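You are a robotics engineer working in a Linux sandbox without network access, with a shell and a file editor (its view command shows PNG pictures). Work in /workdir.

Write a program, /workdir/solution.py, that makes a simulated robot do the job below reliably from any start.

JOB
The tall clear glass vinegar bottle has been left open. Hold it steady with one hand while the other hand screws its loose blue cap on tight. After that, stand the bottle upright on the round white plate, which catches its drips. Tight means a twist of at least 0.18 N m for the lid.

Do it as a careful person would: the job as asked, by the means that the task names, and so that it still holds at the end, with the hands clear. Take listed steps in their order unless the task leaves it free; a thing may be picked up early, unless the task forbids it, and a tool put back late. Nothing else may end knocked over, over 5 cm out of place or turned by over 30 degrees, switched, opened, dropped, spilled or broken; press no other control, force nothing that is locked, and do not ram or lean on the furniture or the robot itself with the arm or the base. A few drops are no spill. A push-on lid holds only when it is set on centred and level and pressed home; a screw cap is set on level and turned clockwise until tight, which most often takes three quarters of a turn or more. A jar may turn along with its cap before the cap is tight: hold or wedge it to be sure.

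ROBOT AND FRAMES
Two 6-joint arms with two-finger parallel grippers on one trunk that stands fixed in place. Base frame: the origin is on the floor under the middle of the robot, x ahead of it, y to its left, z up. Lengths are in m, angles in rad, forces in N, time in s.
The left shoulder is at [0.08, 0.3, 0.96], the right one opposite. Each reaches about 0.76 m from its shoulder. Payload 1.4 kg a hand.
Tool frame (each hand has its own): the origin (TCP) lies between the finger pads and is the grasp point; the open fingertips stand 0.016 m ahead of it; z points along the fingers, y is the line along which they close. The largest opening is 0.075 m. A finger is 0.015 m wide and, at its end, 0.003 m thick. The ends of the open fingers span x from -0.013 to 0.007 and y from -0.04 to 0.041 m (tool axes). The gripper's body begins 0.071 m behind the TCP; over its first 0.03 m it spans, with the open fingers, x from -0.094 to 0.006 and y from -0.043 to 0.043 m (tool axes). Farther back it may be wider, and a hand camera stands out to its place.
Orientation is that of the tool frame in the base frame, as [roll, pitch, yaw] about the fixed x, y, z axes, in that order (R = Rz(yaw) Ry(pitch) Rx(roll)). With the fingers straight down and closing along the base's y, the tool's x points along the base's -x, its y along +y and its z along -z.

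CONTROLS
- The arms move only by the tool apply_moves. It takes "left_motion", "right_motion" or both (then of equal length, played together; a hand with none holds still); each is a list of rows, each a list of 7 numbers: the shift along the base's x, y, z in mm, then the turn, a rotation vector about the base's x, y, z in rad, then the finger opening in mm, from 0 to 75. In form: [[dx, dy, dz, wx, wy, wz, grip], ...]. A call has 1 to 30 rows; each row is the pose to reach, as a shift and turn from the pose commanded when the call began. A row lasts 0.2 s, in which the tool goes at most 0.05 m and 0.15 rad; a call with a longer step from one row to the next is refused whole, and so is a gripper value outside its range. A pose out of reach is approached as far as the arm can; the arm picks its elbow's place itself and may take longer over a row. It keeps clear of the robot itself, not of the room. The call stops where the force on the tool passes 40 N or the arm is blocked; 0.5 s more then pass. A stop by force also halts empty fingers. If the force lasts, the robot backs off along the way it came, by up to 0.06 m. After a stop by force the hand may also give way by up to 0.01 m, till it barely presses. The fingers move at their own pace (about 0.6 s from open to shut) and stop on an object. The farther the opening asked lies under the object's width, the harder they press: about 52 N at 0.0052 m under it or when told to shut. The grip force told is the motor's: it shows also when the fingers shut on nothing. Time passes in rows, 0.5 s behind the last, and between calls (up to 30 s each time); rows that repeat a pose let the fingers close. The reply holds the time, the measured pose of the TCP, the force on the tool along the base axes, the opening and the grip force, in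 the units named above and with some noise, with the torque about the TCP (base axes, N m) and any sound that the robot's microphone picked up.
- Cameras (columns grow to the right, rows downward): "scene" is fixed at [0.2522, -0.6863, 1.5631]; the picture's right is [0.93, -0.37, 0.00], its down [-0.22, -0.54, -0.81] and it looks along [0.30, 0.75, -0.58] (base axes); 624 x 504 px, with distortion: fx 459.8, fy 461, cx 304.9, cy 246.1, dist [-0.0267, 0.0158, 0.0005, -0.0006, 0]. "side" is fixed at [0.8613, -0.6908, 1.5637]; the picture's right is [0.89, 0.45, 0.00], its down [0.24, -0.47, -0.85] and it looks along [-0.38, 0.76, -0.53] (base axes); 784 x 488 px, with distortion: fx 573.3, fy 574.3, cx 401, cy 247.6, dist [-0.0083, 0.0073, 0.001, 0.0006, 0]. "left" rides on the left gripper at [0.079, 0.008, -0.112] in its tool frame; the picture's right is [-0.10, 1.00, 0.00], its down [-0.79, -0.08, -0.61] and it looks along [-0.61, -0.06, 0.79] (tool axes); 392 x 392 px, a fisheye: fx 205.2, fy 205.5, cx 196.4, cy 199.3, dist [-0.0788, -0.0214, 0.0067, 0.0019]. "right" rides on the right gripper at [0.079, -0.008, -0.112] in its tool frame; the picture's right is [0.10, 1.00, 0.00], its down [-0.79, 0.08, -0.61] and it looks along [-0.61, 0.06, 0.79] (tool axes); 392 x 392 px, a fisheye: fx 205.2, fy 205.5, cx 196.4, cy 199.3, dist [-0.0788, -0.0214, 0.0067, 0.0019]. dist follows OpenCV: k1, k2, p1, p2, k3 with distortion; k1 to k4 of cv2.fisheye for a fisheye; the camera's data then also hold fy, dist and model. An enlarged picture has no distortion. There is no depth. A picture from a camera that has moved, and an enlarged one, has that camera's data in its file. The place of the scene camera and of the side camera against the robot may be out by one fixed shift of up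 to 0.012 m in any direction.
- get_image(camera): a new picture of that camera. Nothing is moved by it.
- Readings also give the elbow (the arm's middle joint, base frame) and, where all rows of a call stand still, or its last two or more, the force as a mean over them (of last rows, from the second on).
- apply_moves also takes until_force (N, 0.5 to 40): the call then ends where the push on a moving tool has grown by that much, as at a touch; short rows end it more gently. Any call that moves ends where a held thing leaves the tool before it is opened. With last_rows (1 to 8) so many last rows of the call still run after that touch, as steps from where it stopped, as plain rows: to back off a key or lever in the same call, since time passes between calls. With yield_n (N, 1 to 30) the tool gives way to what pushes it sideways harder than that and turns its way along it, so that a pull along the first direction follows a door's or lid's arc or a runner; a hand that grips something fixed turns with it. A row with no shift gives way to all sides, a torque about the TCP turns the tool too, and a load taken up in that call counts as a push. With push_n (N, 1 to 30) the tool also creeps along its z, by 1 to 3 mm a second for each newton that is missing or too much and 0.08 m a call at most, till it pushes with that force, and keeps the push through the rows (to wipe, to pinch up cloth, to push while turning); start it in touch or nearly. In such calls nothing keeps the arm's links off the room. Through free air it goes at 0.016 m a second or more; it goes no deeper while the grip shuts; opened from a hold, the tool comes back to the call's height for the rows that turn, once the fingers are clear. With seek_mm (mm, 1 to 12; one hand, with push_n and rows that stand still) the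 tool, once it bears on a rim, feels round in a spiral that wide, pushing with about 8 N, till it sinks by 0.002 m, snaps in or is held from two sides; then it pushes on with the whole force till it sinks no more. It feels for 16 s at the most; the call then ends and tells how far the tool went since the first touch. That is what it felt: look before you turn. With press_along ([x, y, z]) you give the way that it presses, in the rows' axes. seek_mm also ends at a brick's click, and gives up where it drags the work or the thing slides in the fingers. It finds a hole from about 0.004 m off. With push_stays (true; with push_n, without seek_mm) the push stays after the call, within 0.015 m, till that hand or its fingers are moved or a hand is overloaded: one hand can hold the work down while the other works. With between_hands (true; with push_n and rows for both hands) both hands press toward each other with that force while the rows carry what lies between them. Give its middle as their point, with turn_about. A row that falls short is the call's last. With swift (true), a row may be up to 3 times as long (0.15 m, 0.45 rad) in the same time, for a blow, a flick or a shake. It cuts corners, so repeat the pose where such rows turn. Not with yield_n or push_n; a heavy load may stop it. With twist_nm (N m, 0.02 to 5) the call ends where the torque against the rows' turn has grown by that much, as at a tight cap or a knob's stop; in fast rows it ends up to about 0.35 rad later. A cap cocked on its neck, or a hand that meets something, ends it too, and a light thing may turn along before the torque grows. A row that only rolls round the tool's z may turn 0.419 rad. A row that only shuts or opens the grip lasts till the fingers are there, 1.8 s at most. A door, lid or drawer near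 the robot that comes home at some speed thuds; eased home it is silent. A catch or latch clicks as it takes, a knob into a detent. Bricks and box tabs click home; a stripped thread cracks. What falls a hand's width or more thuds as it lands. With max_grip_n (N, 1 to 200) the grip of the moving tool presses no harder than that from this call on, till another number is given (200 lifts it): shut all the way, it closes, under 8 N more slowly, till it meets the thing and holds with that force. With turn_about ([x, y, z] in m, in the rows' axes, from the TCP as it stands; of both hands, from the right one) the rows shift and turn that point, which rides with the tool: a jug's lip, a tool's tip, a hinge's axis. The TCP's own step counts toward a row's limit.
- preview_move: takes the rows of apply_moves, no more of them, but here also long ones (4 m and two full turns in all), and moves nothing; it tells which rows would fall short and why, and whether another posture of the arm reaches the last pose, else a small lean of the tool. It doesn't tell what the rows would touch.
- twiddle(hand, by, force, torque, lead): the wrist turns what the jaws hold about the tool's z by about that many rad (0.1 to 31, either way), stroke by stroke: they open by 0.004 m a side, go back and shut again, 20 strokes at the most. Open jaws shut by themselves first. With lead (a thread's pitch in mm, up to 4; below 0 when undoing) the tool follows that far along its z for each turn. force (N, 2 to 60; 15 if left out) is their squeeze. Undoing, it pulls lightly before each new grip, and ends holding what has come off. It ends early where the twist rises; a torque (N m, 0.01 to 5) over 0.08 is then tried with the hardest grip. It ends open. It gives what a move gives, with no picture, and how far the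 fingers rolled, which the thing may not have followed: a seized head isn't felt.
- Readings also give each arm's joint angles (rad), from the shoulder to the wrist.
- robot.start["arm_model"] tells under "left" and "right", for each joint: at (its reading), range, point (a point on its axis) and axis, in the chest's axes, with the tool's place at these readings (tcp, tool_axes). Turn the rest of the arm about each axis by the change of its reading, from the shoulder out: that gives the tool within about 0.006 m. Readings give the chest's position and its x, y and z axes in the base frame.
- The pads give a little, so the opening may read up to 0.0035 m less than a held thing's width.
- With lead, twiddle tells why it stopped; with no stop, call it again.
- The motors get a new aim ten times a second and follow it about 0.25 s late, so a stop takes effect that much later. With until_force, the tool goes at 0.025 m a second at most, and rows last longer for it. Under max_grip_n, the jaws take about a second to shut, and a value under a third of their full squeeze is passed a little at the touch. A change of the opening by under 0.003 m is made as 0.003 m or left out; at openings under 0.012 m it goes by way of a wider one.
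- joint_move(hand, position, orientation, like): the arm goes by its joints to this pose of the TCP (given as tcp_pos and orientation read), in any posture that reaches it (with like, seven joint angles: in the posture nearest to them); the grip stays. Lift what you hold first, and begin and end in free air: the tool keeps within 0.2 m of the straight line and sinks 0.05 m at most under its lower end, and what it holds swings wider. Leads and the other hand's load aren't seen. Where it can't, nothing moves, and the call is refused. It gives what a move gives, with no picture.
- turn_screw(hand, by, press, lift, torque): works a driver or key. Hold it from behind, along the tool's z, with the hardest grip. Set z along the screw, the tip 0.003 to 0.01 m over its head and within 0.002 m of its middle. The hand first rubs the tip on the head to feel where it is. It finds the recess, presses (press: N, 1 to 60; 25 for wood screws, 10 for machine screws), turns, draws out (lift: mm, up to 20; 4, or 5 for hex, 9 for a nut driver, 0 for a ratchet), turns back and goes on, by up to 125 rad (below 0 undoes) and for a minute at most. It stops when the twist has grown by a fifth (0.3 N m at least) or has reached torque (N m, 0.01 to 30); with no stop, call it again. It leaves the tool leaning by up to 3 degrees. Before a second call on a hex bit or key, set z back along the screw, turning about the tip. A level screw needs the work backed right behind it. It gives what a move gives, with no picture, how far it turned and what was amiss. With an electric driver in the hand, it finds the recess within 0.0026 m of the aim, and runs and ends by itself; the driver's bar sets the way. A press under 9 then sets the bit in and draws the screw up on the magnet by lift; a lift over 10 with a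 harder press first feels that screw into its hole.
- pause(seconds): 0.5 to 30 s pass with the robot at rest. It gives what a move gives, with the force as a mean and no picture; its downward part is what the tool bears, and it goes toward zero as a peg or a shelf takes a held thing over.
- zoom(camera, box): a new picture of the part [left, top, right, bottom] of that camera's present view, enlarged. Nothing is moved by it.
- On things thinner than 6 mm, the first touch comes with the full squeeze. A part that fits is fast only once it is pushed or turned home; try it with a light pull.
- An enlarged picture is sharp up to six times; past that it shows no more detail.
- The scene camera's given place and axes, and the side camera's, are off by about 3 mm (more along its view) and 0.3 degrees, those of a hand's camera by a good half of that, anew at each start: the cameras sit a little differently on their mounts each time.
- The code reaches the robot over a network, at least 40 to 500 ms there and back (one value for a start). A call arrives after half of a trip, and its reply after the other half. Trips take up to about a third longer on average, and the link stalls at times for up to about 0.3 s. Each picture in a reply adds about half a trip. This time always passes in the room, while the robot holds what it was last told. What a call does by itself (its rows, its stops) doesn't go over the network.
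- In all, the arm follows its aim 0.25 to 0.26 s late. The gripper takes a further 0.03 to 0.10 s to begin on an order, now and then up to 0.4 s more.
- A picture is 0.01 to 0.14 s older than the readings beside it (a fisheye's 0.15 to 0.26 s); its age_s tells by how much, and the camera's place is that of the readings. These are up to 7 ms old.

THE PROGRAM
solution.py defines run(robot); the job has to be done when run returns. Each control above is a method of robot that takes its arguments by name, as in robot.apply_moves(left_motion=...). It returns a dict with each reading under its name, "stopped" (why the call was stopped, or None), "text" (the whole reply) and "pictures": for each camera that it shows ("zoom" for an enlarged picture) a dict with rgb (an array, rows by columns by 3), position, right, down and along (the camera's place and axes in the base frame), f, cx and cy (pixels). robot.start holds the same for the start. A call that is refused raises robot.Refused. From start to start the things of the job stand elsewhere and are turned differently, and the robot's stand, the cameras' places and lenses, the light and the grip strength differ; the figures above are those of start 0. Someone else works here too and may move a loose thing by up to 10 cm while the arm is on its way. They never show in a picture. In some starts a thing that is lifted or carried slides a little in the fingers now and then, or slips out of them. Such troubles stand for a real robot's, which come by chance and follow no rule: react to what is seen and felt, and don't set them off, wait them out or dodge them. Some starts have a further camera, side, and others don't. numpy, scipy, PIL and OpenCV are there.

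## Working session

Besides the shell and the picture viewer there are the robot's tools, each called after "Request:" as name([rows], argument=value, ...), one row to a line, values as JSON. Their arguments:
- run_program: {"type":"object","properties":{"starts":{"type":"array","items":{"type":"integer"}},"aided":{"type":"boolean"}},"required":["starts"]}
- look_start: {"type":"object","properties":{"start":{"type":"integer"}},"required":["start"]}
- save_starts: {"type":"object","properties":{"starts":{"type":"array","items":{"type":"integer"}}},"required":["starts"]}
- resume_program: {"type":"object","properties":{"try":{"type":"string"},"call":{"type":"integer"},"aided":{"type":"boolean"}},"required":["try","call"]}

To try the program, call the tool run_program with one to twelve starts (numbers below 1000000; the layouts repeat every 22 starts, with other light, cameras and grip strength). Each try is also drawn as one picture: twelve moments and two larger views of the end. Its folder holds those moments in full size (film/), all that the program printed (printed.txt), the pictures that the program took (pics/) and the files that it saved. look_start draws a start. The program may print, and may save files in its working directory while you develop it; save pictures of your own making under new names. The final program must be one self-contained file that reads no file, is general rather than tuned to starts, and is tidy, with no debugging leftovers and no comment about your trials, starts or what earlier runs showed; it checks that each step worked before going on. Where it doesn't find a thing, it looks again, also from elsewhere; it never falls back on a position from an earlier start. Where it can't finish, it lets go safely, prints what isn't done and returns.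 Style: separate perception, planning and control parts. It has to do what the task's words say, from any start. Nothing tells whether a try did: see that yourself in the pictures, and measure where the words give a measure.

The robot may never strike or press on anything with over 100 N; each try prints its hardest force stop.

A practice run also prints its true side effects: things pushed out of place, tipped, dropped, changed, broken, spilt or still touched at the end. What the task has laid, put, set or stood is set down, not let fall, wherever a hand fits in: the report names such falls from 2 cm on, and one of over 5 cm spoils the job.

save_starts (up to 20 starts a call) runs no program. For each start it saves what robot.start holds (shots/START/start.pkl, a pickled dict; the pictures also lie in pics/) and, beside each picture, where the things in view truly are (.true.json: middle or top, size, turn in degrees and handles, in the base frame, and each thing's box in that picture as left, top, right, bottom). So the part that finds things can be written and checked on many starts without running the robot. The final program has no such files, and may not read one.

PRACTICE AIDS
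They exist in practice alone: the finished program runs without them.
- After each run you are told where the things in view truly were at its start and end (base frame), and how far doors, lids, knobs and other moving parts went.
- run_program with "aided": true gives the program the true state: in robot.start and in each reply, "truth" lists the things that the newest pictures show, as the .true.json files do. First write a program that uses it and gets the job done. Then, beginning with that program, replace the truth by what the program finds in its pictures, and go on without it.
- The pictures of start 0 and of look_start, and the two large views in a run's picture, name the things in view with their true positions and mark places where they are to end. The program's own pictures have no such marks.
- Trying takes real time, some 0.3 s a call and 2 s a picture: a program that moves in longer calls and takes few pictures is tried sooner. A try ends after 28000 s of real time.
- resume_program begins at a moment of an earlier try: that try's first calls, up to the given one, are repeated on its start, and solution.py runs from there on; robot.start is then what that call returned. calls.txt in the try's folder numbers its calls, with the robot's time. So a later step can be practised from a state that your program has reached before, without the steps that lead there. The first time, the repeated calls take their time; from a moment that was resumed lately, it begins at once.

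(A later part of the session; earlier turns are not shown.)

```bash
cd /workdir; wc -l src/*.py; cat src/a_base.py src/c_planning.py
```

```text
  113 src/a_base.py
  506 src/b_perception.py
  258 src/c_planning.py
  236 src/d_control.py
  664 src/e_job.py
 1777 total
"""Screw the blue cap on to the vinegar bottle, then stand the bottle on the white plate.

The right hand fetches the cap and screws it on in strokes while the left hand holds the
bottle; the left hand then carries the bottle to the plate.  Both hands grip from the side,
because the arms cannot point straight down over the counter.

Parts: geometry, perception, planning, control and the job itself.
"""
from dataclasses import dataclass
from enum import Enum
from typing import Callable

import cv2
import numpy as np
from scipy.ndimage import maximum_filter1d
from scipy.spatial.transform import Rotation

# ======================================================================================
# Geometry
# ======================================================================================

UP = np.array([0.0, 0.0, 1.0])
FLAT = np.array([1.0, 1.0, 0.0])
ZERO = np.zeros(3)

# The things, in metres from the middle of their foot.  A profile lists (radius, height).
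CAP_PROFILE = [(0.0158, 0.0), (0.0158, 0.001), (0.01513, 0.0156), (0.01457, 0.0169), (0.0133, 0.0174)]
CAP_RADIUS, CAP_HEIGHT = 0.016, 0.018
RING_PROFILE = [(0.01543, 0.2129), (0.01531, 0.2172)]  # the blue ring under the bottle's thread
RING_HEIGHT, CAP_SEAT = 0.215, 0.2187  # of the ring's middle, and of the tight cap's foot
BOTTLE_RADIUS, BOTTLE_HEIGHT = 0.033, 0.233
LABEL_RADIUS, LABEL_BOTTOM, LABEL_TOP, LABEL_HALF_SPAN = 0.0324, 0.02, 0.123, np.radians(115)
PANEL_FROM, PANEL_TO = np.radians(61), np.radians(109)  # white panels on both sides of the label's middle
PLATE_RADIUS, PLATE_HEIGHT, PLATE_FLOOR = 0.0997, 0.0195, 0.006
COUNTER_THICKNESS = 0.04


def unit(vector):
    return vector / np.linalg.norm(vector, axis=-1, keepdims=True)


def length(vector):
    return float(np.linalg.norm(vector))


def rotation(rotation_vector):
    return Rotation.from_rotvec(rotation_vector).as_matrix()


def turn_between(old_axes, new_axes):
    return Rotation.from_matrix(new_axes @ old_axes.T).as_rotvec()


def angle_between(first, second):
    return float(np.arctan2(length(np.cross(first, second)), first @ second))


def circle(radius, angles, height):
    return np.stack(np.broadcast_arrays(radius * np.cos(angles), radius * np.sin(angles), height), -1)


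def box_corners(low, high):
    return np.array(np.meshgrid(*zip(low, high))).reshape(3, -1).T


def axes_around(axis, toward):
    """Axes whose z is `axis` and whose x points as nearly as it can along `toward`."""
    x = unit(toward - axis * (toward @ axis))
    return np.column_stack([x, np.cross(axis, x), axis])


@dataclass
class Pose:
    origin: np.ndarray
    axes: np.ndarray

    @classmethod
    def upright(cls, origin, yaw=0.0):
        return cls(np.array(origin, float), rotation(yaw * UP))

    @property
    def axis(self):
        return self.axes[:, 2]

    @property
    def lean(self):
        return angle_between(self.axis, UP)

    def at(self, height):
        return self.origin + height * self.axis

    def place(self, points):
        return self.origin + points @ self.axes.T

    def local(self, points):
        return (points - self.origin) @ self.axes

    def carry(self, pose):
        return Pose(self.place(pose.origin), self.axes @ pose.axes)

    def relative(self, pose):
        return Pose(self.local(pose.origin), self.axes.T @ pose.axes)

    def foot(self, height):
        """Where the origin would be if the thing were set upright about its point at `height`."""
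        return self.at(height) - height * UP

    def shifted(self, shift):
        return Pose(self.origin + shift, self.axes)

    def facing(self, point):
        return Pose(self.origin, axes_around(self.axis, point - self.origin))



# ======================================================================================
# Planning
# ======================================================================================


def tool_axes(heading, tilt):
    """Fingers pointing toward `heading`, `tilt` up from straight down, closing level (degrees)."""
    heading, tilt = np.radians([heading, tilt])
    z = circle(np.sin(tilt), heading, -np.cos(tilt))
    y = circle(1, heading + np.pi / 2, 0)
    return np.column_stack([np.cross(y, z), y, z])


def heading_of(tool):
    return float(np.degrees(np.arctan2(tool.axis[1], tool.axis[0])))


def tilt_of(tool):
    """Also, for a held thing's pose in the tool's frame, the tool's tilt at which that thing is upright."""
    return float(np.degrees(np.arccos(-tool.axis[2])))


def ahead(tool):
    """The level direction in which a tool's fingers point."""
    return unit(tool.axis * FLAT)


class Linkage:
    """An arm's kinematics.  Joints: base, shoulder, elbow, wrist pitch, wrist yaw, roll."""

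    SHOULDER, UPPER_ARM, FOREARM, WRIST, HAND, HAND_DROP = 0.02, 0.264, 0.2523, 0.0739, 0.1664, 0.0435
    LOWEST = np.array([-2.5, -1.53, 0.1, -1.29, -1.53, -2.05])
    HIGHEST = np.array([2.5, 2.05, 2.8, 1.775, 1.53, 2.05])

    def __init__(self, base):
        self.base = base

    def joints(self, tool, least_elbow=0.0):
        """The joint angles for a pose.  One that is too far is approached as nearly as `least_elbow` allows."""
        x, _, z = tool.axes.T
        wrist = tool.origin - self.HAND * z - self.HAND_DROP * x - self.base
        swing = np.arctan2(wrist[1], wrist[0])
        outward = np.array([np.cos(swing), np.sin(swing), 0.0])
        yaw = np.arcsin(outward[0] * z[1] - outward[1] * z[0])
        pitch = np.arctan2(z @ outward, z[2]) % (2 * np.pi)
        out = wrist @ outward - self.SHOULDER - self.WRIST * np.sin(pitch)
        up = wrist[2] - self.WRIST * np.cos(pitch)
        a, b = self.UPPER_ARM, self.FOREARM
        elbow = np.arccos(np.clip((out * out + up * up - a * a - b * b) / (2 * a * b), -1, np.cos(least_elbow)))
        shoulder = np.arctan2(out, up) - np.arctan2(b * np.sin(elbow), a + b * np.cos(elbow))
        unrolled = np.cos(pitch) * outward - np.sin(pitch) * UP
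        roll = np.arctan2(-unrolled @ tool.axes[:, 1], unrolled @ x)
        return np.array([swing, shoulder, elbow, pitch - shoulder - elbow, yaw, roll])

    def tool(self, joints):
        """The tool's pose, and its shift and turn for each joint's motion (6 by 6)."""
        swing, yaw, roll = joints[[0, 4, 5]]
        outward, across = circle(1, swing + np.array([0, np.pi / 2]), 0)
        pitches = np.cumsum(joints[1:4])[:, None]
        upper_arm, forearm, wrist_link = np.sin(pitches) * outward + np.cos(pitches) * UP
        shoulder = self.base + self.SHOULDER * outward
        elbow = shoulder + self.UPPER_ARM * upper_arm
        wrist = elbow + self.FOREARM * forearm
        hand = wrist + self.WRIST * wrist_link
        unrolled = np.cross(across, wrist_link)
        z = np.cos(yaw) * wrist_link + np.sin(yaw) * across
        x = np.cos(roll) * unrolled + np.sin(roll) * np.cross(z, unrolled)
        tool = Pose(hand + self.HAND * z + self.HAND_DROP * x, np.column_stack([x, np.cross(z, x), z]))
        axes = np.array([UP, across, across, across, -unrolled, z])
        pivots = np.array([self.base, shoulder, elbow, wrist, hand, hand])
        return tool, np.hstack([np.cross(axes, tool.origin - pivots), axes]).T


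@dataclass
class Obstacle:
    """An upright cylinder on the counter."""
    foot: np.ndarray
    radius: float
    height: float

    def distance(self, points):
        offsets = np.atleast_2d(points) - self.foot
        return float(np.min(np.maximum(np.linalg.norm(offsets * FLAT, axis=-1) - self.radius,
                                       offsets[..., 2] - self.height)))


CAMERA_SPOT, CAMERA_SIZE = np.array([0.079, 0.0, -0.112]), 0.014  # tool frame
FINGERTIP = np.array([0.007, 0.0, 0.016])                         # the tips' lower corner
WIDE_OPEN, CAP_OPEN, STROKE_OPEN = 0.075, 0.056, 0.046
LEVEL_TILT = 85
CAP_GRIP_HEIGHT = 0.012
GRIP_DEPTH = 0.004                                                # of a thing's axis behind the TCP
STAGING_INSET = 0.05                                              # of the cap from the counter's edge
STROKE = 48                                                       # degrees
HOLDING_HEADING, HOLDING_TILT = -50, 75                           # leave room for the screwing hand
CARRY_HEIGHT = 0.015


def hand_points(tool, opening):
    """Points on the outside of a hand and its camera."""
    half = opening / 2
    side = np.array([[0.007, half + 0.003, 0.016], [-0.013, half + 0.003, 0.016],
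                     [0.007, half + 0.014, -0.02], [-0.05, half + 0.014, -0.02],
                     [0.006, half + 0.025, -0.06], [-0.094, half + 0.025, -0.06],
                     [0.006, 0.045, -0.1], [0.0, 0.045, -0.15], [0.0, 0.045, -0.2], [0.0, 0.045, -0.25],
                     CAMERA_SPOT + [CAMERA_SIZE, 0.02, 0.0]])
    return tool.place(np.concatenate([side, side * [1, -1, 1]]))


def clearance(tools, opening, obstacles):
    points = np.concatenate([hand_points(tool, opening) for tool in tools])
    return min((obstacle.distance(points) for obstacle in obstacles), default=1.0)


def grip_on(foot, height, heading, tilt):
    axes = tool_axes(heading, tilt)
    return Pose(foot + height * UP + GRIP_DEPTH * unit(axes[:, 2] * FLAT), axes)


def camera_drop(tilt):
    """How far below the TCP a hand's camera reaches."""
    return CAMERA_SIZE - (tool_axes(0, tilt) @ CAMERA_SPOT)[2]


def bottle_grip(bottle, heading, tilt):
    """As low on the bottle as the camera allows, so that the bottle may slide a good way and still be held."""
    return grip_on(bottle, camera_drop(tilt) + 0.018, heading, tilt)


def backed_off(tool, back, up):
    return tool.shifted(up * UP - back * ahead(tool))


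def cheapest(options):
    """The plan of the (cost, plan) pair that costs least, or None."""
    return min(options, key=lambda option: option[0], default=(0, None))[1]


def plan_steep_grip(arm, cap, obstacles):
    """A grip on a cap that lies far in on the counter.

    The hand slopes down so steeply that its camera stays above the counter.
    """
    options = []
    for tilt in range(46, 61, 2):
        tip_drop = -(tool_axes(0, tilt) @ FINGERTIP)[2]
        height = max(tip_drop + 0.003, camera_drop(tilt) + 0.002)
        if height - tip_drop > CAP_HEIGHT - 0.006:
            break
        for heading in range(-40, 81, 4):
            grip = grip_on(cap - 2 * GRIP_DEPTH * circle(1, np.radians(heading), 0), height, heading, tilt)
            path = [grip, backed_off(grip, 0.0, 0.015), backed_off(grip, 0.05, 0.04)]
            slack, room = arm.slack(path), clearance(path, CAP_OPEN, obstacles)
            if slack > 0 and room > 0.005:
                cost = (tilt - 46) / 5 + abs(heading - 15) / 60 + 0.05 / (slack + 0.03) + 0.03 / min(room, 0.04)
                options.append((cost, grip))
    return cheapest(options)


def plan_bottle_grip(arm, bottle, obstacles, stays):
    """A grip on the bottle's body; if the bottle `stays` there, one that is out of the other hand's way."""
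    options = []
    for tilt in range(HOLDING_TILT, 94, 3):
        for heading in range(-70, 31, 4):
            grip = bottle_grip(bottle, heading, tilt)
            path = [grip, backed_off(grip, 0.0, 0.015), backed_off(grip, 0.06, 0.01), backed_off(grip, 0.12, 0.03)]
            slack, room = arm.slack(path), clearance(path, WIDE_OPEN, obstacles)
            if slack > 0 and room > 0.002:
                awkward = (tilt - HOLDING_TILT) / 6 + abs(heading - HOLDING_HEADING) / (20 if stays else 100)
                options.append((awkward + 0.15 / (slack + 0.03) + 0.01 / min(room, 0.03), grip))
    return cheapest(options)


def screwing_grip(bottle, heading):
    return grip_on(bottle, CAP_SEAT + CAP_GRIP_HEIGHT, heading, LEVEL_TILT)


def plan_strokes(arm, bottle):
    """The heading at which the screwing hand begins its strokes, or None."""
    for heading in range(70, 55, -2):
        if arm.slack([grip_on(bottle, BOTTLE_HEIGHT + rise, heading - turned, LEVEL_TILT)
                      for rise in (0.0, 0.035) for turned in (0, STROKE)]) > 0.12:
            return heading
    return None


def plan_staging(arm, grip, cap, edge, obstacles):
    """A place near the counter's edge where a level hand can take the cap.

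    Level, the hand's camera hangs below the counter's top, so it has to stay in front of the edge.
    """
    options = []
    for y in np.arange(-0.36, -0.19, 0.02):
        place = np.array([edge + STAGING_INSET, y, cap[2]])
        carry = [grip.shifted(share * (place - cap) + CARRY_HEIGHT * UP) for share in np.linspace(0.3, 1, 4)]
        if (plan_level_grip(arm, place, edge, obstacles) and arm.slack(carry) > 0
                and clearance(carry, CAP_OPEN, obstacles) > 0.005):
            options.append((abs(y + 0.28), place))
    return cheapest(options)


def plan_level_grip(arm, cap, edge, obstacles):
    """A level grip on a cap that lies near the counter's edge, or None."""
    options = []
    for heading in range(-20, 31, 5):
        grip = grip_on(cap, CAP_GRIP_HEIGHT, heading, LEVEL_TILT)
        path = [grip, backed_off(grip, 0.03, 0.06)]
        if (grip.place(CAMERA_SPOT)[0] < edge - 0.035 and arm.slack(path) > 0
                and clearance(path, CAP_OPEN, obstacles) > 0.02):
            options.append((abs(heading - 5), grip))
    return cheapest(options)


def holding_slack(arm, bottle, heading):
    return arm.slack([bottle_grip(bottle + rise * UP, heading, HOLDING_TILT) for rise in (0, 0.035)])


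def can_work_at(left, right, bottle, heading, cap):
    """Whether the right hand can fetch the cap and screw it on while the left holds the bottle so."""
    first = plan_strokes(right, bottle)
    return (first is not None and first - STROKE - heading > 55 and holding_slack(left, bottle, heading) > 0.15
            and (cap is None or bottle[1] - cap[1] > 0.11))


def plan_work_spot(left, right, bottle, cap, edge, obstacles):
    """A free place for the bottle, near where it stands, at which both hands can work."""
    options = []
    for x in np.arange(max(edge + BOTTLE_RADIUS + 0.02, 0.55), 0.68, 0.015):
        for y in np.arange(-0.14, 0.12, 0.015):
            spot = np.array([x, y, bottle[2]])
            grip = bottle_grip(spot, HOLDING_HEADING, HOLDING_TILT)
            if (all(obstacle.distance(spot) > BOTTLE_RADIUS + 0.02 for obstacle in obstacles)
                    and clearance([grip], WIDE_OPEN, obstacles) > 0.002
                    and can_work_at(left, right, spot, HOLDING_HEADING, cap)):
                cost = (5 * length(spot - bottle) + (70 - plan_strokes(right, spot)) / 8
                        + 0.15 / holding_slack(left, spot, HOLDING_HEADING) + 0.01 / (x - edge - BOTTLE_RADIUS))
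                options.append((cost, spot))
    return cheapest(options)


def plan_carry_height(start, end, obstacles):
    """How high over the counter to carry the bottle's foot."""
    way = np.linspace(start, end, 20)
    return CARRY_HEIGHT + max((obstacle.height for obstacle in obstacles
                               if obstacle.distance(way) < BOTTLE_RADIUS + 0.02), default=0.0)


def plan_heading_at(arm, place, heading, tilt):
    """The heading, as near to the given one as is handy, with which to stand the bottle at `place`."""
    options = []
    for turned_to in range(-70, 41, 5):
        grip = bottle_grip(place, turned_to, tilt)
        slack = arm.slack([grip, backed_off(grip, 0.0, 0.03), backed_off(grip, 0.08, 0.01)])
        if slack > 0:
            options.append((abs(turned_to - heading) / 100 + 0.2 / (slack + 0.05), turned_to))
    return cheapest(options)
```

```bash
cd /workdir; cat src/b_perception.py
```

```text
# ======================================================================================
# Perception
# ======================================================================================


def blueness(colours):
    return (colours[..., 2] - colours[..., 0]) / (colours[..., 2] + colours[..., 0] + 20)


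def inkiness(colours):
    """Blue and dark: holds also for the label's pale back, as it shows through the glass."""
    return blueness(colours) - 0.1 * np.log(np.maximum(colours.mean(-1) / 100, 1))


def redness(colours):
    return (colours[..., 0] - colours[..., 1]) / (colours[..., 0] + colours[..., 1] + 20)


def whiteness(colours):
    return 0.3 * np.log(colours.min(-1) + 10) - 1.3


def white_balance(picture):
    """Channel gains that make the room's light surfaces grey."""
    colours = picture["rgb"].reshape(-1, 3)
    light = colours[(colours.min(1) > 90) & (colours.max(1) < 245)]
    grey = np.median(light, 0) if len(light) > 500 else np.ones(3)
    return (grey.max() / grey).astype(np.float32)


def camera_pose(picture):
    return Pose(np.array(picture["position"], float),
                np.column_stack([picture["right"], picture["down"], picture["along"]]))


class View:
    """A picture with its camera's place and lens."""

    def __init__(self, picture, gains, pose):
        self.lens, self.pose = picture, pose
        self.rgb = cv2.GaussianBlur(np.minimum(picture["rgb"] * gains, 255), (0, 0), 0.8)
        self.size = np.array(self.rgb.shape[1::-1])

    @property
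    def eye(self):
        return self.pose.origin

    def project(self, points):
        lens = self.lens
        x, y, z = np.moveaxis(self.pose.local(points), -1, 0)
        if lens.get("model") == "fisheye":
            radius = np.maximum(np.hypot(x, y), 1e-9)
            angle = np.arctan2(radius, z)
            scale = angle * np.polyval([*lens["dist"][::-1], 1], angle * angle) / radius
            x, y = x * scale, y * scale
        else:
            z = np.maximum(z, 1e-3)
            x, y = x / z, y / z
            if "dist" in lens:
                k1, k2, p1, p2, k3 = lens["dist"]
                r2 = np.minimum(x * x + y * y, 2.0)
                scale = np.polyval([k3, k2, k1, 1], r2)
                x, y = (x * scale + 2 * p1 * x * y + p2 * (r2 + 2 * x * x),
                        y * scale + 2 * p2 * x * y + p1 * (r2 + 2 * y * y))
        return np.stack([lens["cx"] + lens["f"] * x, lens["cy"] + lens.get("fy", lens["f"]) * y], -1)

    def pixels_per_metre(self, point):
        return self.lens["f"] / length(point - self.eye)

    def sample(self, image, pixels):
        """Values of an image of this view at a table of pixels; NaN outside the picture."""
        return cv2.remap(image, pixels.astype(np.float32), None, cv2.INTER_LINEAR, borderValue=(np.nan,) * 3)


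# --- Outlines: points on a thing's edges, and their outward normals in the picture ----


def hull_outline(view, pose, profile, count, span=np.pi):
    """The silhouette of a convex turned body, within `span` of the side that faces the eye."""
    pose = pose.facing(view.eye)
    angles = np.linspace(-np.pi, np.pi, 120, endpoint=False)
    surface = np.concatenate([circle(radius, angles, height) for radius, height in profile])
    pixels = view.project(pose.place(surface))
    hull = cv2.convexHull(pixels.astype(np.float32), returnPoints=False)[:, 0]
    hull = np.append(hull, hull[0])
    sides = np.diff(pixels[hull], axis=0)
    along = np.append(0, np.cumsum(np.linalg.norm(sides, axis=1)))
    stations = (np.arange(count) + 0.5) / count * along[-1]
    points = np.column_stack([np.interp(stations, along, column) for column in surface[hull].T])
    side = np.searchsorted(along, stations) - 1
    normals = unit(sides[side, ::-1] * [1, -1])
    normals *= np.sign(np.sum(normals * (pixels[hull[side]] - pixels.mean(0)), 1))[:, None]
    keep = np.abs(np.arctan2(points[:, 1], points[:, 0])) <= span
    return pose.place(points[keep]), normals[keep]


def curve_outline(view, pose, points, outward):
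    pixels = view.project(pose.place(points))
    normals = unit(np.gradient(pixels, axis=0)[:, ::-1] * [1, -1])
    outside = view.project(pose.place(points + 0.001 * outward)) - pixels
    return pose.place(points), normals * np.sign(np.sum(normals * outside, 1))[:, None]


def joined(*outlines):
    return tuple(np.concatenate(parts) for parts in zip(*outlines))


def cap_outline(view, pose):
    return hull_outline(view, pose, CAP_PROFILE, 120)


def held_cap_outline(view, pose):
    """Seen from below, without the far rim, which the bottle's neck may hide."""
    return hull_outline(view, pose, CAP_PROFILE, 120, np.radians(115))


def capped_neck_outline(view, pose):
    return held_cap_outline(view, pose.shifted(CAP_SEAT * pose.axis))


def ring_underside(view, pose, count):
    radius, height = RING_PROFILE[0]
    return curve_outline(view, pose.facing(view.eye), circle(radius, np.linspace(-1.1, 1.1, count), height), -UP)


def ring_outline(view, pose, count=120):
    if pose.local(view.eye)[2] > RING_HEIGHT:
        return hull_outline(view, pose, RING_PROFILE, count, np.radians(112))
    return joined(hull_outline(view, pose, RING_PROFILE, count, np.radians(92)), ring_underside(view, pose, count // 4))


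def behind_label(eye, points):
    """Whether the label on the near wall hides these points of the far wall (bottle's frame)."""
    rays = points - eye
    to_other_wall = -2 * np.sum(points[:, :2] * rays[:, :2], 1) / np.sum(rays[:, :2] ** 2, 1)
    x, y, z = (points + rays * to_other_wall[:, None]).T
    return ((to_other_wall < -1e-3) & (LABEL_BOTTOM - 0.002 < z) & (z < LABEL_TOP + 0.002)
            & (np.abs(np.arctan2(y, x)) < LABEL_HALF_SPAN + 0.05))


def label_outline(view, pose):
    """The edges of the label's blue, also those seen from behind through the glass."""
    eye = pose.local(view.eye)
    bearing = np.arctan2(eye[1], eye[0])
    graze = np.arccos(min(LABEL_RADIUS / length(eye[:2]), 0.99))
    angles = np.linspace(-LABEL_HALF_SPAN, LABEL_HALF_SPAN, 48)[1:-1]
    heights = np.linspace(LABEL_BOTTOM + 0.012, LABEL_TOP - 0.012, 16)

    def face_on(angle):
        return np.abs(np.arccos(np.cos(angle - bearing)) - graze) > 0.35

    curves = [(circle(LABEL_RADIUS, angles, LABEL_BOTTOM), -UP, face_on(angles)),
              (circle(LABEL_RADIUS, angles, LABEL_TOP), UP, face_on(angles))]
    for side in (-1, 1):
        for angle in (side * PANEL_FROM, side * LABEL_HALF_SPAN):
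            curves.append((circle(LABEL_RADIUS, angle, heights), circle(side, angle + np.pi / 2, 0), face_on(angle)))
        flank = bearing + side * graze
        curves.append((circle(LABEL_RADIUS, flank, heights), circle(1, flank, 0), np.cos(flank) > np.cos(PANEL_FROM)))
    outlines = []
    for points, outward, shown in curves:
        keep = shown & ~behind_label(eye, points)
        outlines.append([part[keep] for part in curve_outline(view, pose, points, outward)])
    return joined(*outlines)


def bottle_outline(view, pose):
    return joined(label_outline(view, pose), ring_outline(view, pose, 56))


def plate_outline(view, pose):
    return hull_outline(view, pose, [(PLATE_RADIUS, PLATE_HEIGHT)], 120)


# --- Likeness: a quick score for many places, from probes on both sides of an edge ----


def cap_likeness(probe):
    around = np.linspace(-np.pi, np.pi, 12, endpoint=False)
    inside = probe(np.concatenate([circle(0.014, np.linspace(-0.8, 0.8, 3), 0.008), circle(0.008, around[::3], 0.015)]))
    outside = probe(circle(0.025, around, np.where(np.cos(around) > 0.3, -0.001, np.where(np.cos(around) < -0.3, 0.021, 0.009))))
    return np.clip(inside, -0.1, 0.3).mean(1) - 1.5 * np.clip(outside, 0, 0.3).mean(1)


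def bottle_likeness(probe):
    def edge(inside, outside):
        inside = probe(inside)
        return np.clip(np.minimum(inside - probe(outside), 2 * inside), -0.05, 0.2)

    columns = np.arcsin(np.linspace(-0.8, 0.8, 7))
    angles = np.concatenate([columns, np.pi - columns])
    heights = np.linspace(LABEL_BOTTOM, LABEL_TOP, 6)[1:-1]
    rims = [edge(circle(LABEL_RADIUS, angles, height - step), circle(LABEL_RADIUS, angles, height + step))
            .reshape(-1, 2, len(columns)).max(1) for height, step in ((LABEL_BOTTOM, -0.004), (LABEL_TOP, 0.004))]
    beside = probe(np.concatenate([circle(LABEL_RADIUS + 0.008, side * np.pi / 2, heights) for side in (-1, 1)]))
    shoulder = probe(circle(0.02, columns[::2], LABEL_TOP + 0.02))
    ring = probe(np.concatenate([circle(0.015, columns[1::2] * 2, RING_HEIGHT + k * 0.003) for k in (-1, 0, 1)]))
    return (np.minimum(*rims).mean(1) + 0.4 * np.clip(ring.max(1), 0, 0.15)
            - np.clip(beside, 0, 0.2).mean(1) - np.clip(shoulder, 0, 0.2).mean(1))


def plate_likeness(probe):
    around = np.linspace(-np.pi, np.pi, 24, endpoint=False)
    inside = probe(circle(PLATE_RADIUS - 0.009, around, PLATE_HEIGHT))
    return np.clip(inside - probe(circle(PLATE_RADIUS + 0.012, around, PLATE_HEIGHT)), -0.1, 0.25).mean(1)


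@dataclass
class Shape:
    """What a thing looks like, and how it is searched for."""
    name: str
    outline: Callable
    likeness: Callable
    tint: Callable      # tells the thing's colour from its surroundings
    least_tint: float
    middle: float       # height of the middle of the ball that holds it
    radius: float       # radius of that ball
    breadth: float      # its own radius about its axis
    least_support: float
    grain: float        # spacing of the places that a search tries
    yaws: int = 1       # how many turns about its axis look different


CAP = Shape("cap", cap_outline, cap_likeness, blueness, 0.06, 0.009, 0.02, CAP_RADIUS, 0.55, 0.004)
HELD_CAP = Shape("held cap", held_cap_outline, None, blueness, 0.06, 0.009, 0.02, CAP_RADIUS, 0.45, 0.004)
CAPPED_NECK = Shape("capped neck", capped_neck_outline, None, blueness, 0.06, CAP_SEAT + 0.009, 0.02, CAP_RADIUS, 0.55, 0.004)
RING = Shape("ring", ring_outline, None, blueness, 0.04, RING_HEIGHT, 0.017, CAP_RADIUS, 0.4, 0.002)
BOTTLE = Shape("bottle", bottle_outline, bottle_likeness, inkiness, 0.0, 0.115, 0.12, BOTTLE_RADIUS, 0.52, 0.004, yaws=18)
LABEL = Shape("label", label_outline, None, inkiness, 0.0, 0.07, 0.065, BOTTLE_RADIUS, 0.4, 0.004)
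PLATE = Shape("plate", plate_outline, plate_likeness, whiteness, 0.0, PLATE_HEIGHT, 0.1, PLATE_RADIUS, 0.4, 0.008)


@dataclass
class Sighting:
    pose: Pose
    support: float      # the share of the outline that lies on edges of the picture


def likely_places(view, shape, low, high, count):
    """The places in the box from `low` to `high` where the picture looks most like the shape."""
    corners = box_corners(low, high)
    sight = Pose(view.eye, axes_around(unit(corners.mean(0) - view.eye), UP))
    near, far = sight.local(corners).min(0), sight.local(corners).max(0)
    near[2] = max(near[2], 0.08)
    layers = 2 + int(np.log(max(far[2] / near[2], 1)) * shape.radius / (1.5 * shape.grain))
    depths = np.geomspace(near[2], max(far[2], near[2]), max(layers, 2 + int(2 * (far[2] - near[2]) / min(high - low))))
    grid = np.meshgrid(np.arange(near[0], far[0], shape.grain), np.arange(near[1], far[1], shape.grain), depths)
    places = sight.place(np.stack(grid, -1).reshape(-1, 3))
    places = places[np.all((places >= low) & (places <= high), 1)]
    pixels = view.project(places + shape.middle * UP)
    places = places[np.all((pixels > 0) & (pixels < view.size), 1)]
    if len(places) == 0:
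        return []
    blur = 0.3 * shape.grain * view.pixels_per_metre(corners.mean(0))
    tint = shape.tint(cv2.GaussianBlur(view.rgb, (0, 0), blur))

    def scores_of(batch):
        toward = unit((view.eye - batch) * FLAT)
        axes = np.stack([toward, np.cross(UP, toward), np.broadcast_to(UP, toward.shape)], 1)
        return shape.likeness(lambda points: np.nan_to_num(
            view.sample(tint, view.project(batch[:, None] + points @ axes)), nan=-0.1))

    scores = np.concatenate([scores_of(batch) for batch in np.array_split(places, len(places) // 8000 + 1)])
    rays = unit(places + shape.middle * UP - view.eye)
    found = []
    while len(found) < count and scores.max() > 0.015:
        best = scores.argmax()
        found.append(places[best])
        scores[np.linalg.norm(rays - rays[best], axis=1) * length(places[best] - view.eye) < 3 * shape.grain] = -1
    return found


def find_edges(view, shape, pixels, normals, reach):
    """How far along each normal the picture steps out of the shape's colour, and whether it does."""
    steps = np.arange(-reach - 8, reach + 4.01, 0.5)
    line = pixels[:, None] + steps[:, None] * normals[:, None]
    sideways = normals[:, None, ::-1] * [1, -1]
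    colours = sum(view.sample(view.rgb, line + k * sideways) for k in (-1, 0, 1)) / 3
    tint = shape.tint(colours)
    at = np.arange(15, len(steps) - 7)
    change = np.nan_to_num(colours[:, at + 2] - colours[:, at - 2])
    strength = np.sqrt(np.sum(change ** 2, -1) + 2 * (change[..., 0] - change[..., 2]) ** 2)
    inside = maximum_filter1d(np.nan_to_num(tint, nan=-1), 13, axis=1)[:, at - 8]
    leaves = ((inside > shape.least_tint) & (inside - tint[:, at + 6] > np.maximum(0.04, 0.5 * inside))
              & (tint[:, at + 2] < tint[:, at - 2]) & (strength > 10))
    peaks = leaves[:, 1:-1] & (strength[:, 1:-1] >= strength[:, :-2]) & (strength[:, 1:-1] > strength[:, 2:])
    merit = np.where(peaks, strength[:, 1:-1] * np.exp(-0.5 * (steps[at][1:-1] / reach) ** 2), 0)
    best = merit.argmax(1) + 1
    before, peak, after = (strength[np.arange(len(pixels)), best + k] for k in (-1, 0, 1))
    offsets = steps[at][best] + 0.25 * (before - after) / np.minimum(before - 2 * peak + after, -1e-6)
    return offsets, merit.max(1) > 0


def fit(view, shape, pose, slack, lean_spread=0.05, rounds=6):
    """Move a pose, which may be out by `slack` metres, till the outline lies on the picture's edges."""
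    expected_axis = pose.axis
    prior = np.diag(np.array([0.05, 0.05, 0.05, lean_spread, lean_spread, 0.1]) ** -2.0)
    widest = max(3.0, slack * view.pixels_per_metre(pose.at(shape.middle)))
    support = 0.0
    for reach in np.geomspace(widest, 2.0, rounds):
        points, normals = shape.outline(view, pose)
        pixels = view.project(points)
        offsets, found = find_edges(view, shape, pixels, normals, reach)
        if found.sum() < 12:
            return Sighting(pose, 0.0)
        middle = pose.at(shape.middle)
        motions = [*np.eye(3), *(np.cross(axis, points - middle) for axis in pose.axes.T)]
        slopes = np.column_stack([np.sum((view.project(points + 1e-5 * motion) - pixels) * normals, 1) / 1e-5
                                  for motion in motions])[found]
        offsets = offsets[found]
        pull = prior @ np.concatenate([ZERO, np.cross(pose.axis, expected_axis) @ pose.axes])
        step = np.zeros(6)
        for width in np.geomspace(0.5 * reach, max(0.5, 0.05 * reach), 8):
            weighted = slopes.T / (1 + ((offsets - slopes @ step) / width) ** 2)
            step = np.linalg.solve(weighted @ slopes + prior, weighted @ offsets + pull)
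        axes = pose.axes @ rotation(step[3:])
        pose = Pose(middle + step[:3] - shape.middle * axes[:, 2], axes)
        support = np.sum(np.abs(offsets - slopes @ step) < 1.0) / len(points)
    return Sighting(pose, support)


def fit_upright(view, shape, place, slack, lean_spread=0.05):
    """Fit a thing that stands near `place`, turned any way about its axis."""
    poses = [Pose.upright(place, 2 * np.pi * k / shape.yaws) for k in range(shape.yaws)]
    if len(poses) > 1:
        rough = sorted((fit(view, shape, pose, slack, lean_spread, 2) for pose in poses), key=lambda s: -s.support)
        poses = [Pose(s.pose.origin, axes_around(UP, s.pose.axes[:, 0])) for s in rough[:3]]
    return max((fit(view, shape, pose, slack, lean_spread) for pose in poses), key=lambda s: s.support)


def fit_label(view, pose):
    """Fit the label of a bottle close to the camera, from several guesses at its turn."""
    best = Sighting(pose, 0.0)
    for slack in (0.008, 0.025):
        for yaw in (0.0, -0.15, 0.15, -0.35, 0.35):
            sighting = fit(view, LABEL, Pose(pose.origin, pose.axes @ rotation(yaw * UP)), slack)
            best = max(best, sighting, key=lambda other: other.support)
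            if best.support > 0.8:
                return best
    return best


def fit_around(view, shape, pose, span):
    """Fit a small thing that may lie up to `span` from where it is expected."""
    middle = pose.at(shape.middle)
    sight = axes_around(unit(middle - view.eye), UP)
    steps = np.arange(-span, span + 1e-6, 0.001)
    shifts = np.stack(np.meshgrid(steps, steps), -1).reshape(-1, 2) @ sight[:, :2].T
    tint = np.clip(shape.tint(view.rgb), 0, 0.25)
    options = []
    for depth in np.arange(-(span // 0.012), span // 0.012 + 1) * 0.012:
        deeper = pose.shifted(depth * sight[:, 2])
        points, normals = shape.outline(view, deeper)
        pixels = view.project(points + shifts[:, None])
        step = 0.001 * view.pixels_per_metre(middle) * normals
        contrast = np.nan_to_num(view.sample(tint, pixels - step) - view.sample(tint, pixels + step)).mean(1)
        options.append(fit(view, shape, deeper.shifted(shifts[contrast.argmax()]), 0.003))
    return max(options, key=lambda sighting: sighting.support)


def cap_rise(view, capped_neck):
    """How far the cap stands above its seat, judged by the ring's lower edge, or None."""
    likely = 0.0015
    points, normals = ring_underside(view, capped_neck.shifted(-likely * capped_neck.axis), 40)
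    pixels = view.project(points)
    per_metre = np.sum((view.project(points - 1e-4 * capped_neck.axis) - pixels) * normals, 1) / 1e-4
    offsets, found = find_edges(view, RING, pixels, normals, 0.003 * per_metre.max())
    return likely + float(np.median((offsets / per_metre)[found])) if found.mean() > 0.5 else None


def counter_edge(views, height):
    """The x of the red counter's front edge, or None."""
    xs, ys = np.arange(0.33, 0.76, 0.002), np.arange(-0.38, 0.1, 0.01)
    response = np.zeros(len(xs))
    for view in views:
        # From in front of the edge, the red ends at the underside of the slab.
        heights = height - COUNTER_THICKNESS * (view.eye[0] < xs)
        points = np.stack(np.broadcast_arrays(xs, ys[:, None], heights), -1)
        red = np.clip(view.sample(redness(view.rgb), view.project(points)), 0.02, 0.1)
        rise = np.nan_to_num(np.gradient(red, axis=1)).mean(0)
        response += np.convolve(rise, np.hanning(17), "same")
    return float(xs[response.argmax()]) if response.max() > 0.015 else None


class Camera:
    """Takes pictures with one camera, fixed or on an arm, and finds things in them."""

    def __init__(self, robot, name, arm=None):
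        self.robot, self.name, self.arm = robot, name, arm
        self.picture = robot.start["pictures"][name]
        self.gains = white_balance(self.picture)
        self.mount = arm.read_pose.relative(camera_pose(self.picture)) if arm else None
        self.shift = ZERO               # brings a fixed camera to agree with the other

    @property
    def pose(self):
        return self.arm.pose.carry(self.mount) if self.arm else camera_pose(self.picture).shifted(self.shift)

    def box_around(self, points):
        """The part of the picture that is worth enlarging to see these points, or None."""
        wide = View(self.picture, self.gains, self.pose)
        pixels = np.clip(wide.project(points), 0, wide.size)
        half = max(np.ptp(pixels, axis=0).max() / 2, wide.size.min() / 12)
        if half > 0.35 * wide.size.min():
            return None
        middle = np.clip((pixels.min(0) + pixels.max(0)) / 2, half, wide.size - half)
        if self.arm and length(np.abs(middle - wide.size / 2) + half) > 0.85 * wide.lens["f"]:
            return None
        return [int(side) for side in (*(middle - half), *(middle + half))]

    def look(self, box=None):
        """A new picture, of the whole view or of a box in it."""
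        if box:
            picture = self.robot.zoom(camera=self.name, box=box)["pictures"]["zoom"]
        else:
            picture = self.picture = self.robot.get_image(camera=self.name)["pictures"][self.name]
            self.gains = white_balance(picture)
        if self.arm:
            self.mount = self.arm.read_pose.relative(camera_pose(picture))
            return View(picture, self.gains, self.pose)
        return View(picture, self.gains, camera_pose(picture).shifted(self.shift))

    def box_on(self, centre, radius):
        across = axes_around(unit(centre - self.pose.origin), UP)
        return self.box_around(Pose(centre, across).place(circle(radius, np.arange(8) * np.pi / 4, 0)))

    def find(self, shape, middle, spread):
        """The best sighting of a thing that stands within `spread` (x, y, z) of `middle`, or None."""
        low, high = middle - spread, middle + spread
        margin = shape.breadth * FLAT
        wide_box = self.box_around(box_corners(low - margin, high + margin + 2 * shape.middle * UP))
        wide, best = self.look(wide_box), None
        for place in likely_places(wide, shape, low, high, 4):
            centre = place + shape.middle * UP
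            box = self.box_on(centre, 1.1 * shape.radius + 2 * shape.grain)
            closer = box and (not wide_box or wide_box[2] - wide_box[0] > 1.5 * (box[2] - box[0]))
            view = self.look(box) if closer else wide
            sighting = fit_upright(view, shape, place, 2 * shape.grain, 0.05 if self.arm else 0.01)
            beyond = np.abs(sighting.pose.origin - middle) - spread
            if beyond.max() < 0.03 * length(centre - view.eye) and sighting.pose.lean < 0.25:
                if sighting.support > (best.support if best else shape.least_support):
                    best = sighting
            if best and best.support > shape.least_support + 0.15:
                break
        return best


def foot_at_height(camera, shape, pose, height):
    """A seen thing's foot, moved along the line of sight to its known height."""
    ray = pose.at(shape.middle) - camera.pose.origin
    return pose.origin + ray * (height - pose.origin[2]) / ray[2]


SEARCH_MIDDLE, SEARCH_SPREAD = np.array([0.64, 0.02, 0.91]), np.array([0.23, 0.42, 0.05])  # all that is in reach
NEARBY = np.array([0.03, 0.03, 0.015])


class Scene:
    """Where the counter and the things on it were last seen, by the fixed cameras' reckoning."""

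    def __init__(self, fixed_cameras):
        self.cameras = fixed_cameras
        self.height, self.edge, self.places = None, None, {}

    def survey(self):
        """Look for everything.  What both cameras see aligns them; the things' feet give the counter's height."""
        shapes = (PLATE, BOTTLE, CAP)
        seen = [[camera.find(shape, SEARCH_MIDDLE, SEARCH_SPREAD) for shape in shapes] for camera in self.cameras]
        gaps = [first.pose.origin - last.pose.origin for first, last in zip(seen[0], seen[-1]) if first and last]
        gaps = [gap for gap in gaps if length(gap) < 0.045]
        half_gap = np.mean(gaps, 0) / 2 if gaps else ZERO
        found = []
        for camera, sightings, shift in zip(self.cameras, seen, (-half_gap, half_gap)):
            camera.shift = camera.shift + shift
            found += [(sighting.support, shape, camera, sighting.pose.shifted(shift))
                      for shape, sighting in zip(shapes, sightings) if sighting]
        if found:
            self.height = float(np.median([pose.origin[2] for *_, pose in found]))
        for _, shape, camera, pose in sorted(found, key=lambda entry: entry[0]):
            if abs(pose.origin[2] - self.height) < 0.025:
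                self.places[shape.name] = foot_at_height(camera, shape, pose, self.height)

    def see(self, shape, middle, spread=NEARBY):
        """The foot of a thing that is near `middle` and at its height, or None."""
        for camera in self.cameras:
            sighting = camera.find(shape, middle, spread)
            if sighting:
                return foot_at_height(camera, shape, sighting.pose, middle[2])
        return None

    def locate(self, shape, hand_cameras=()):
        """Look for a thing where it was, then all over the counter.  Tells whether it was seen."""
        middle, spread = SEARCH_MIDDLE * FLAT + self.height * UP, SEARCH_SPREAD * FLAT + NEARBY * UP
        place = self.see(shape, self.places[shape.name]) if shape.name in self.places else None
        if place is None:
            place = self.see(shape, middle, spread)
        for camera in hand_cameras:
            sighting = None if place is not None else camera.find(shape, middle, spread + 0.05 * UP)
            if sighting:
                place = sighting.pose.origin
        if place is not None:
            self.note(shape, place)
        return place is not None

    def note(self, shape, place):
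        self.places[shape.name] = place * FLAT + self.height * UP
```

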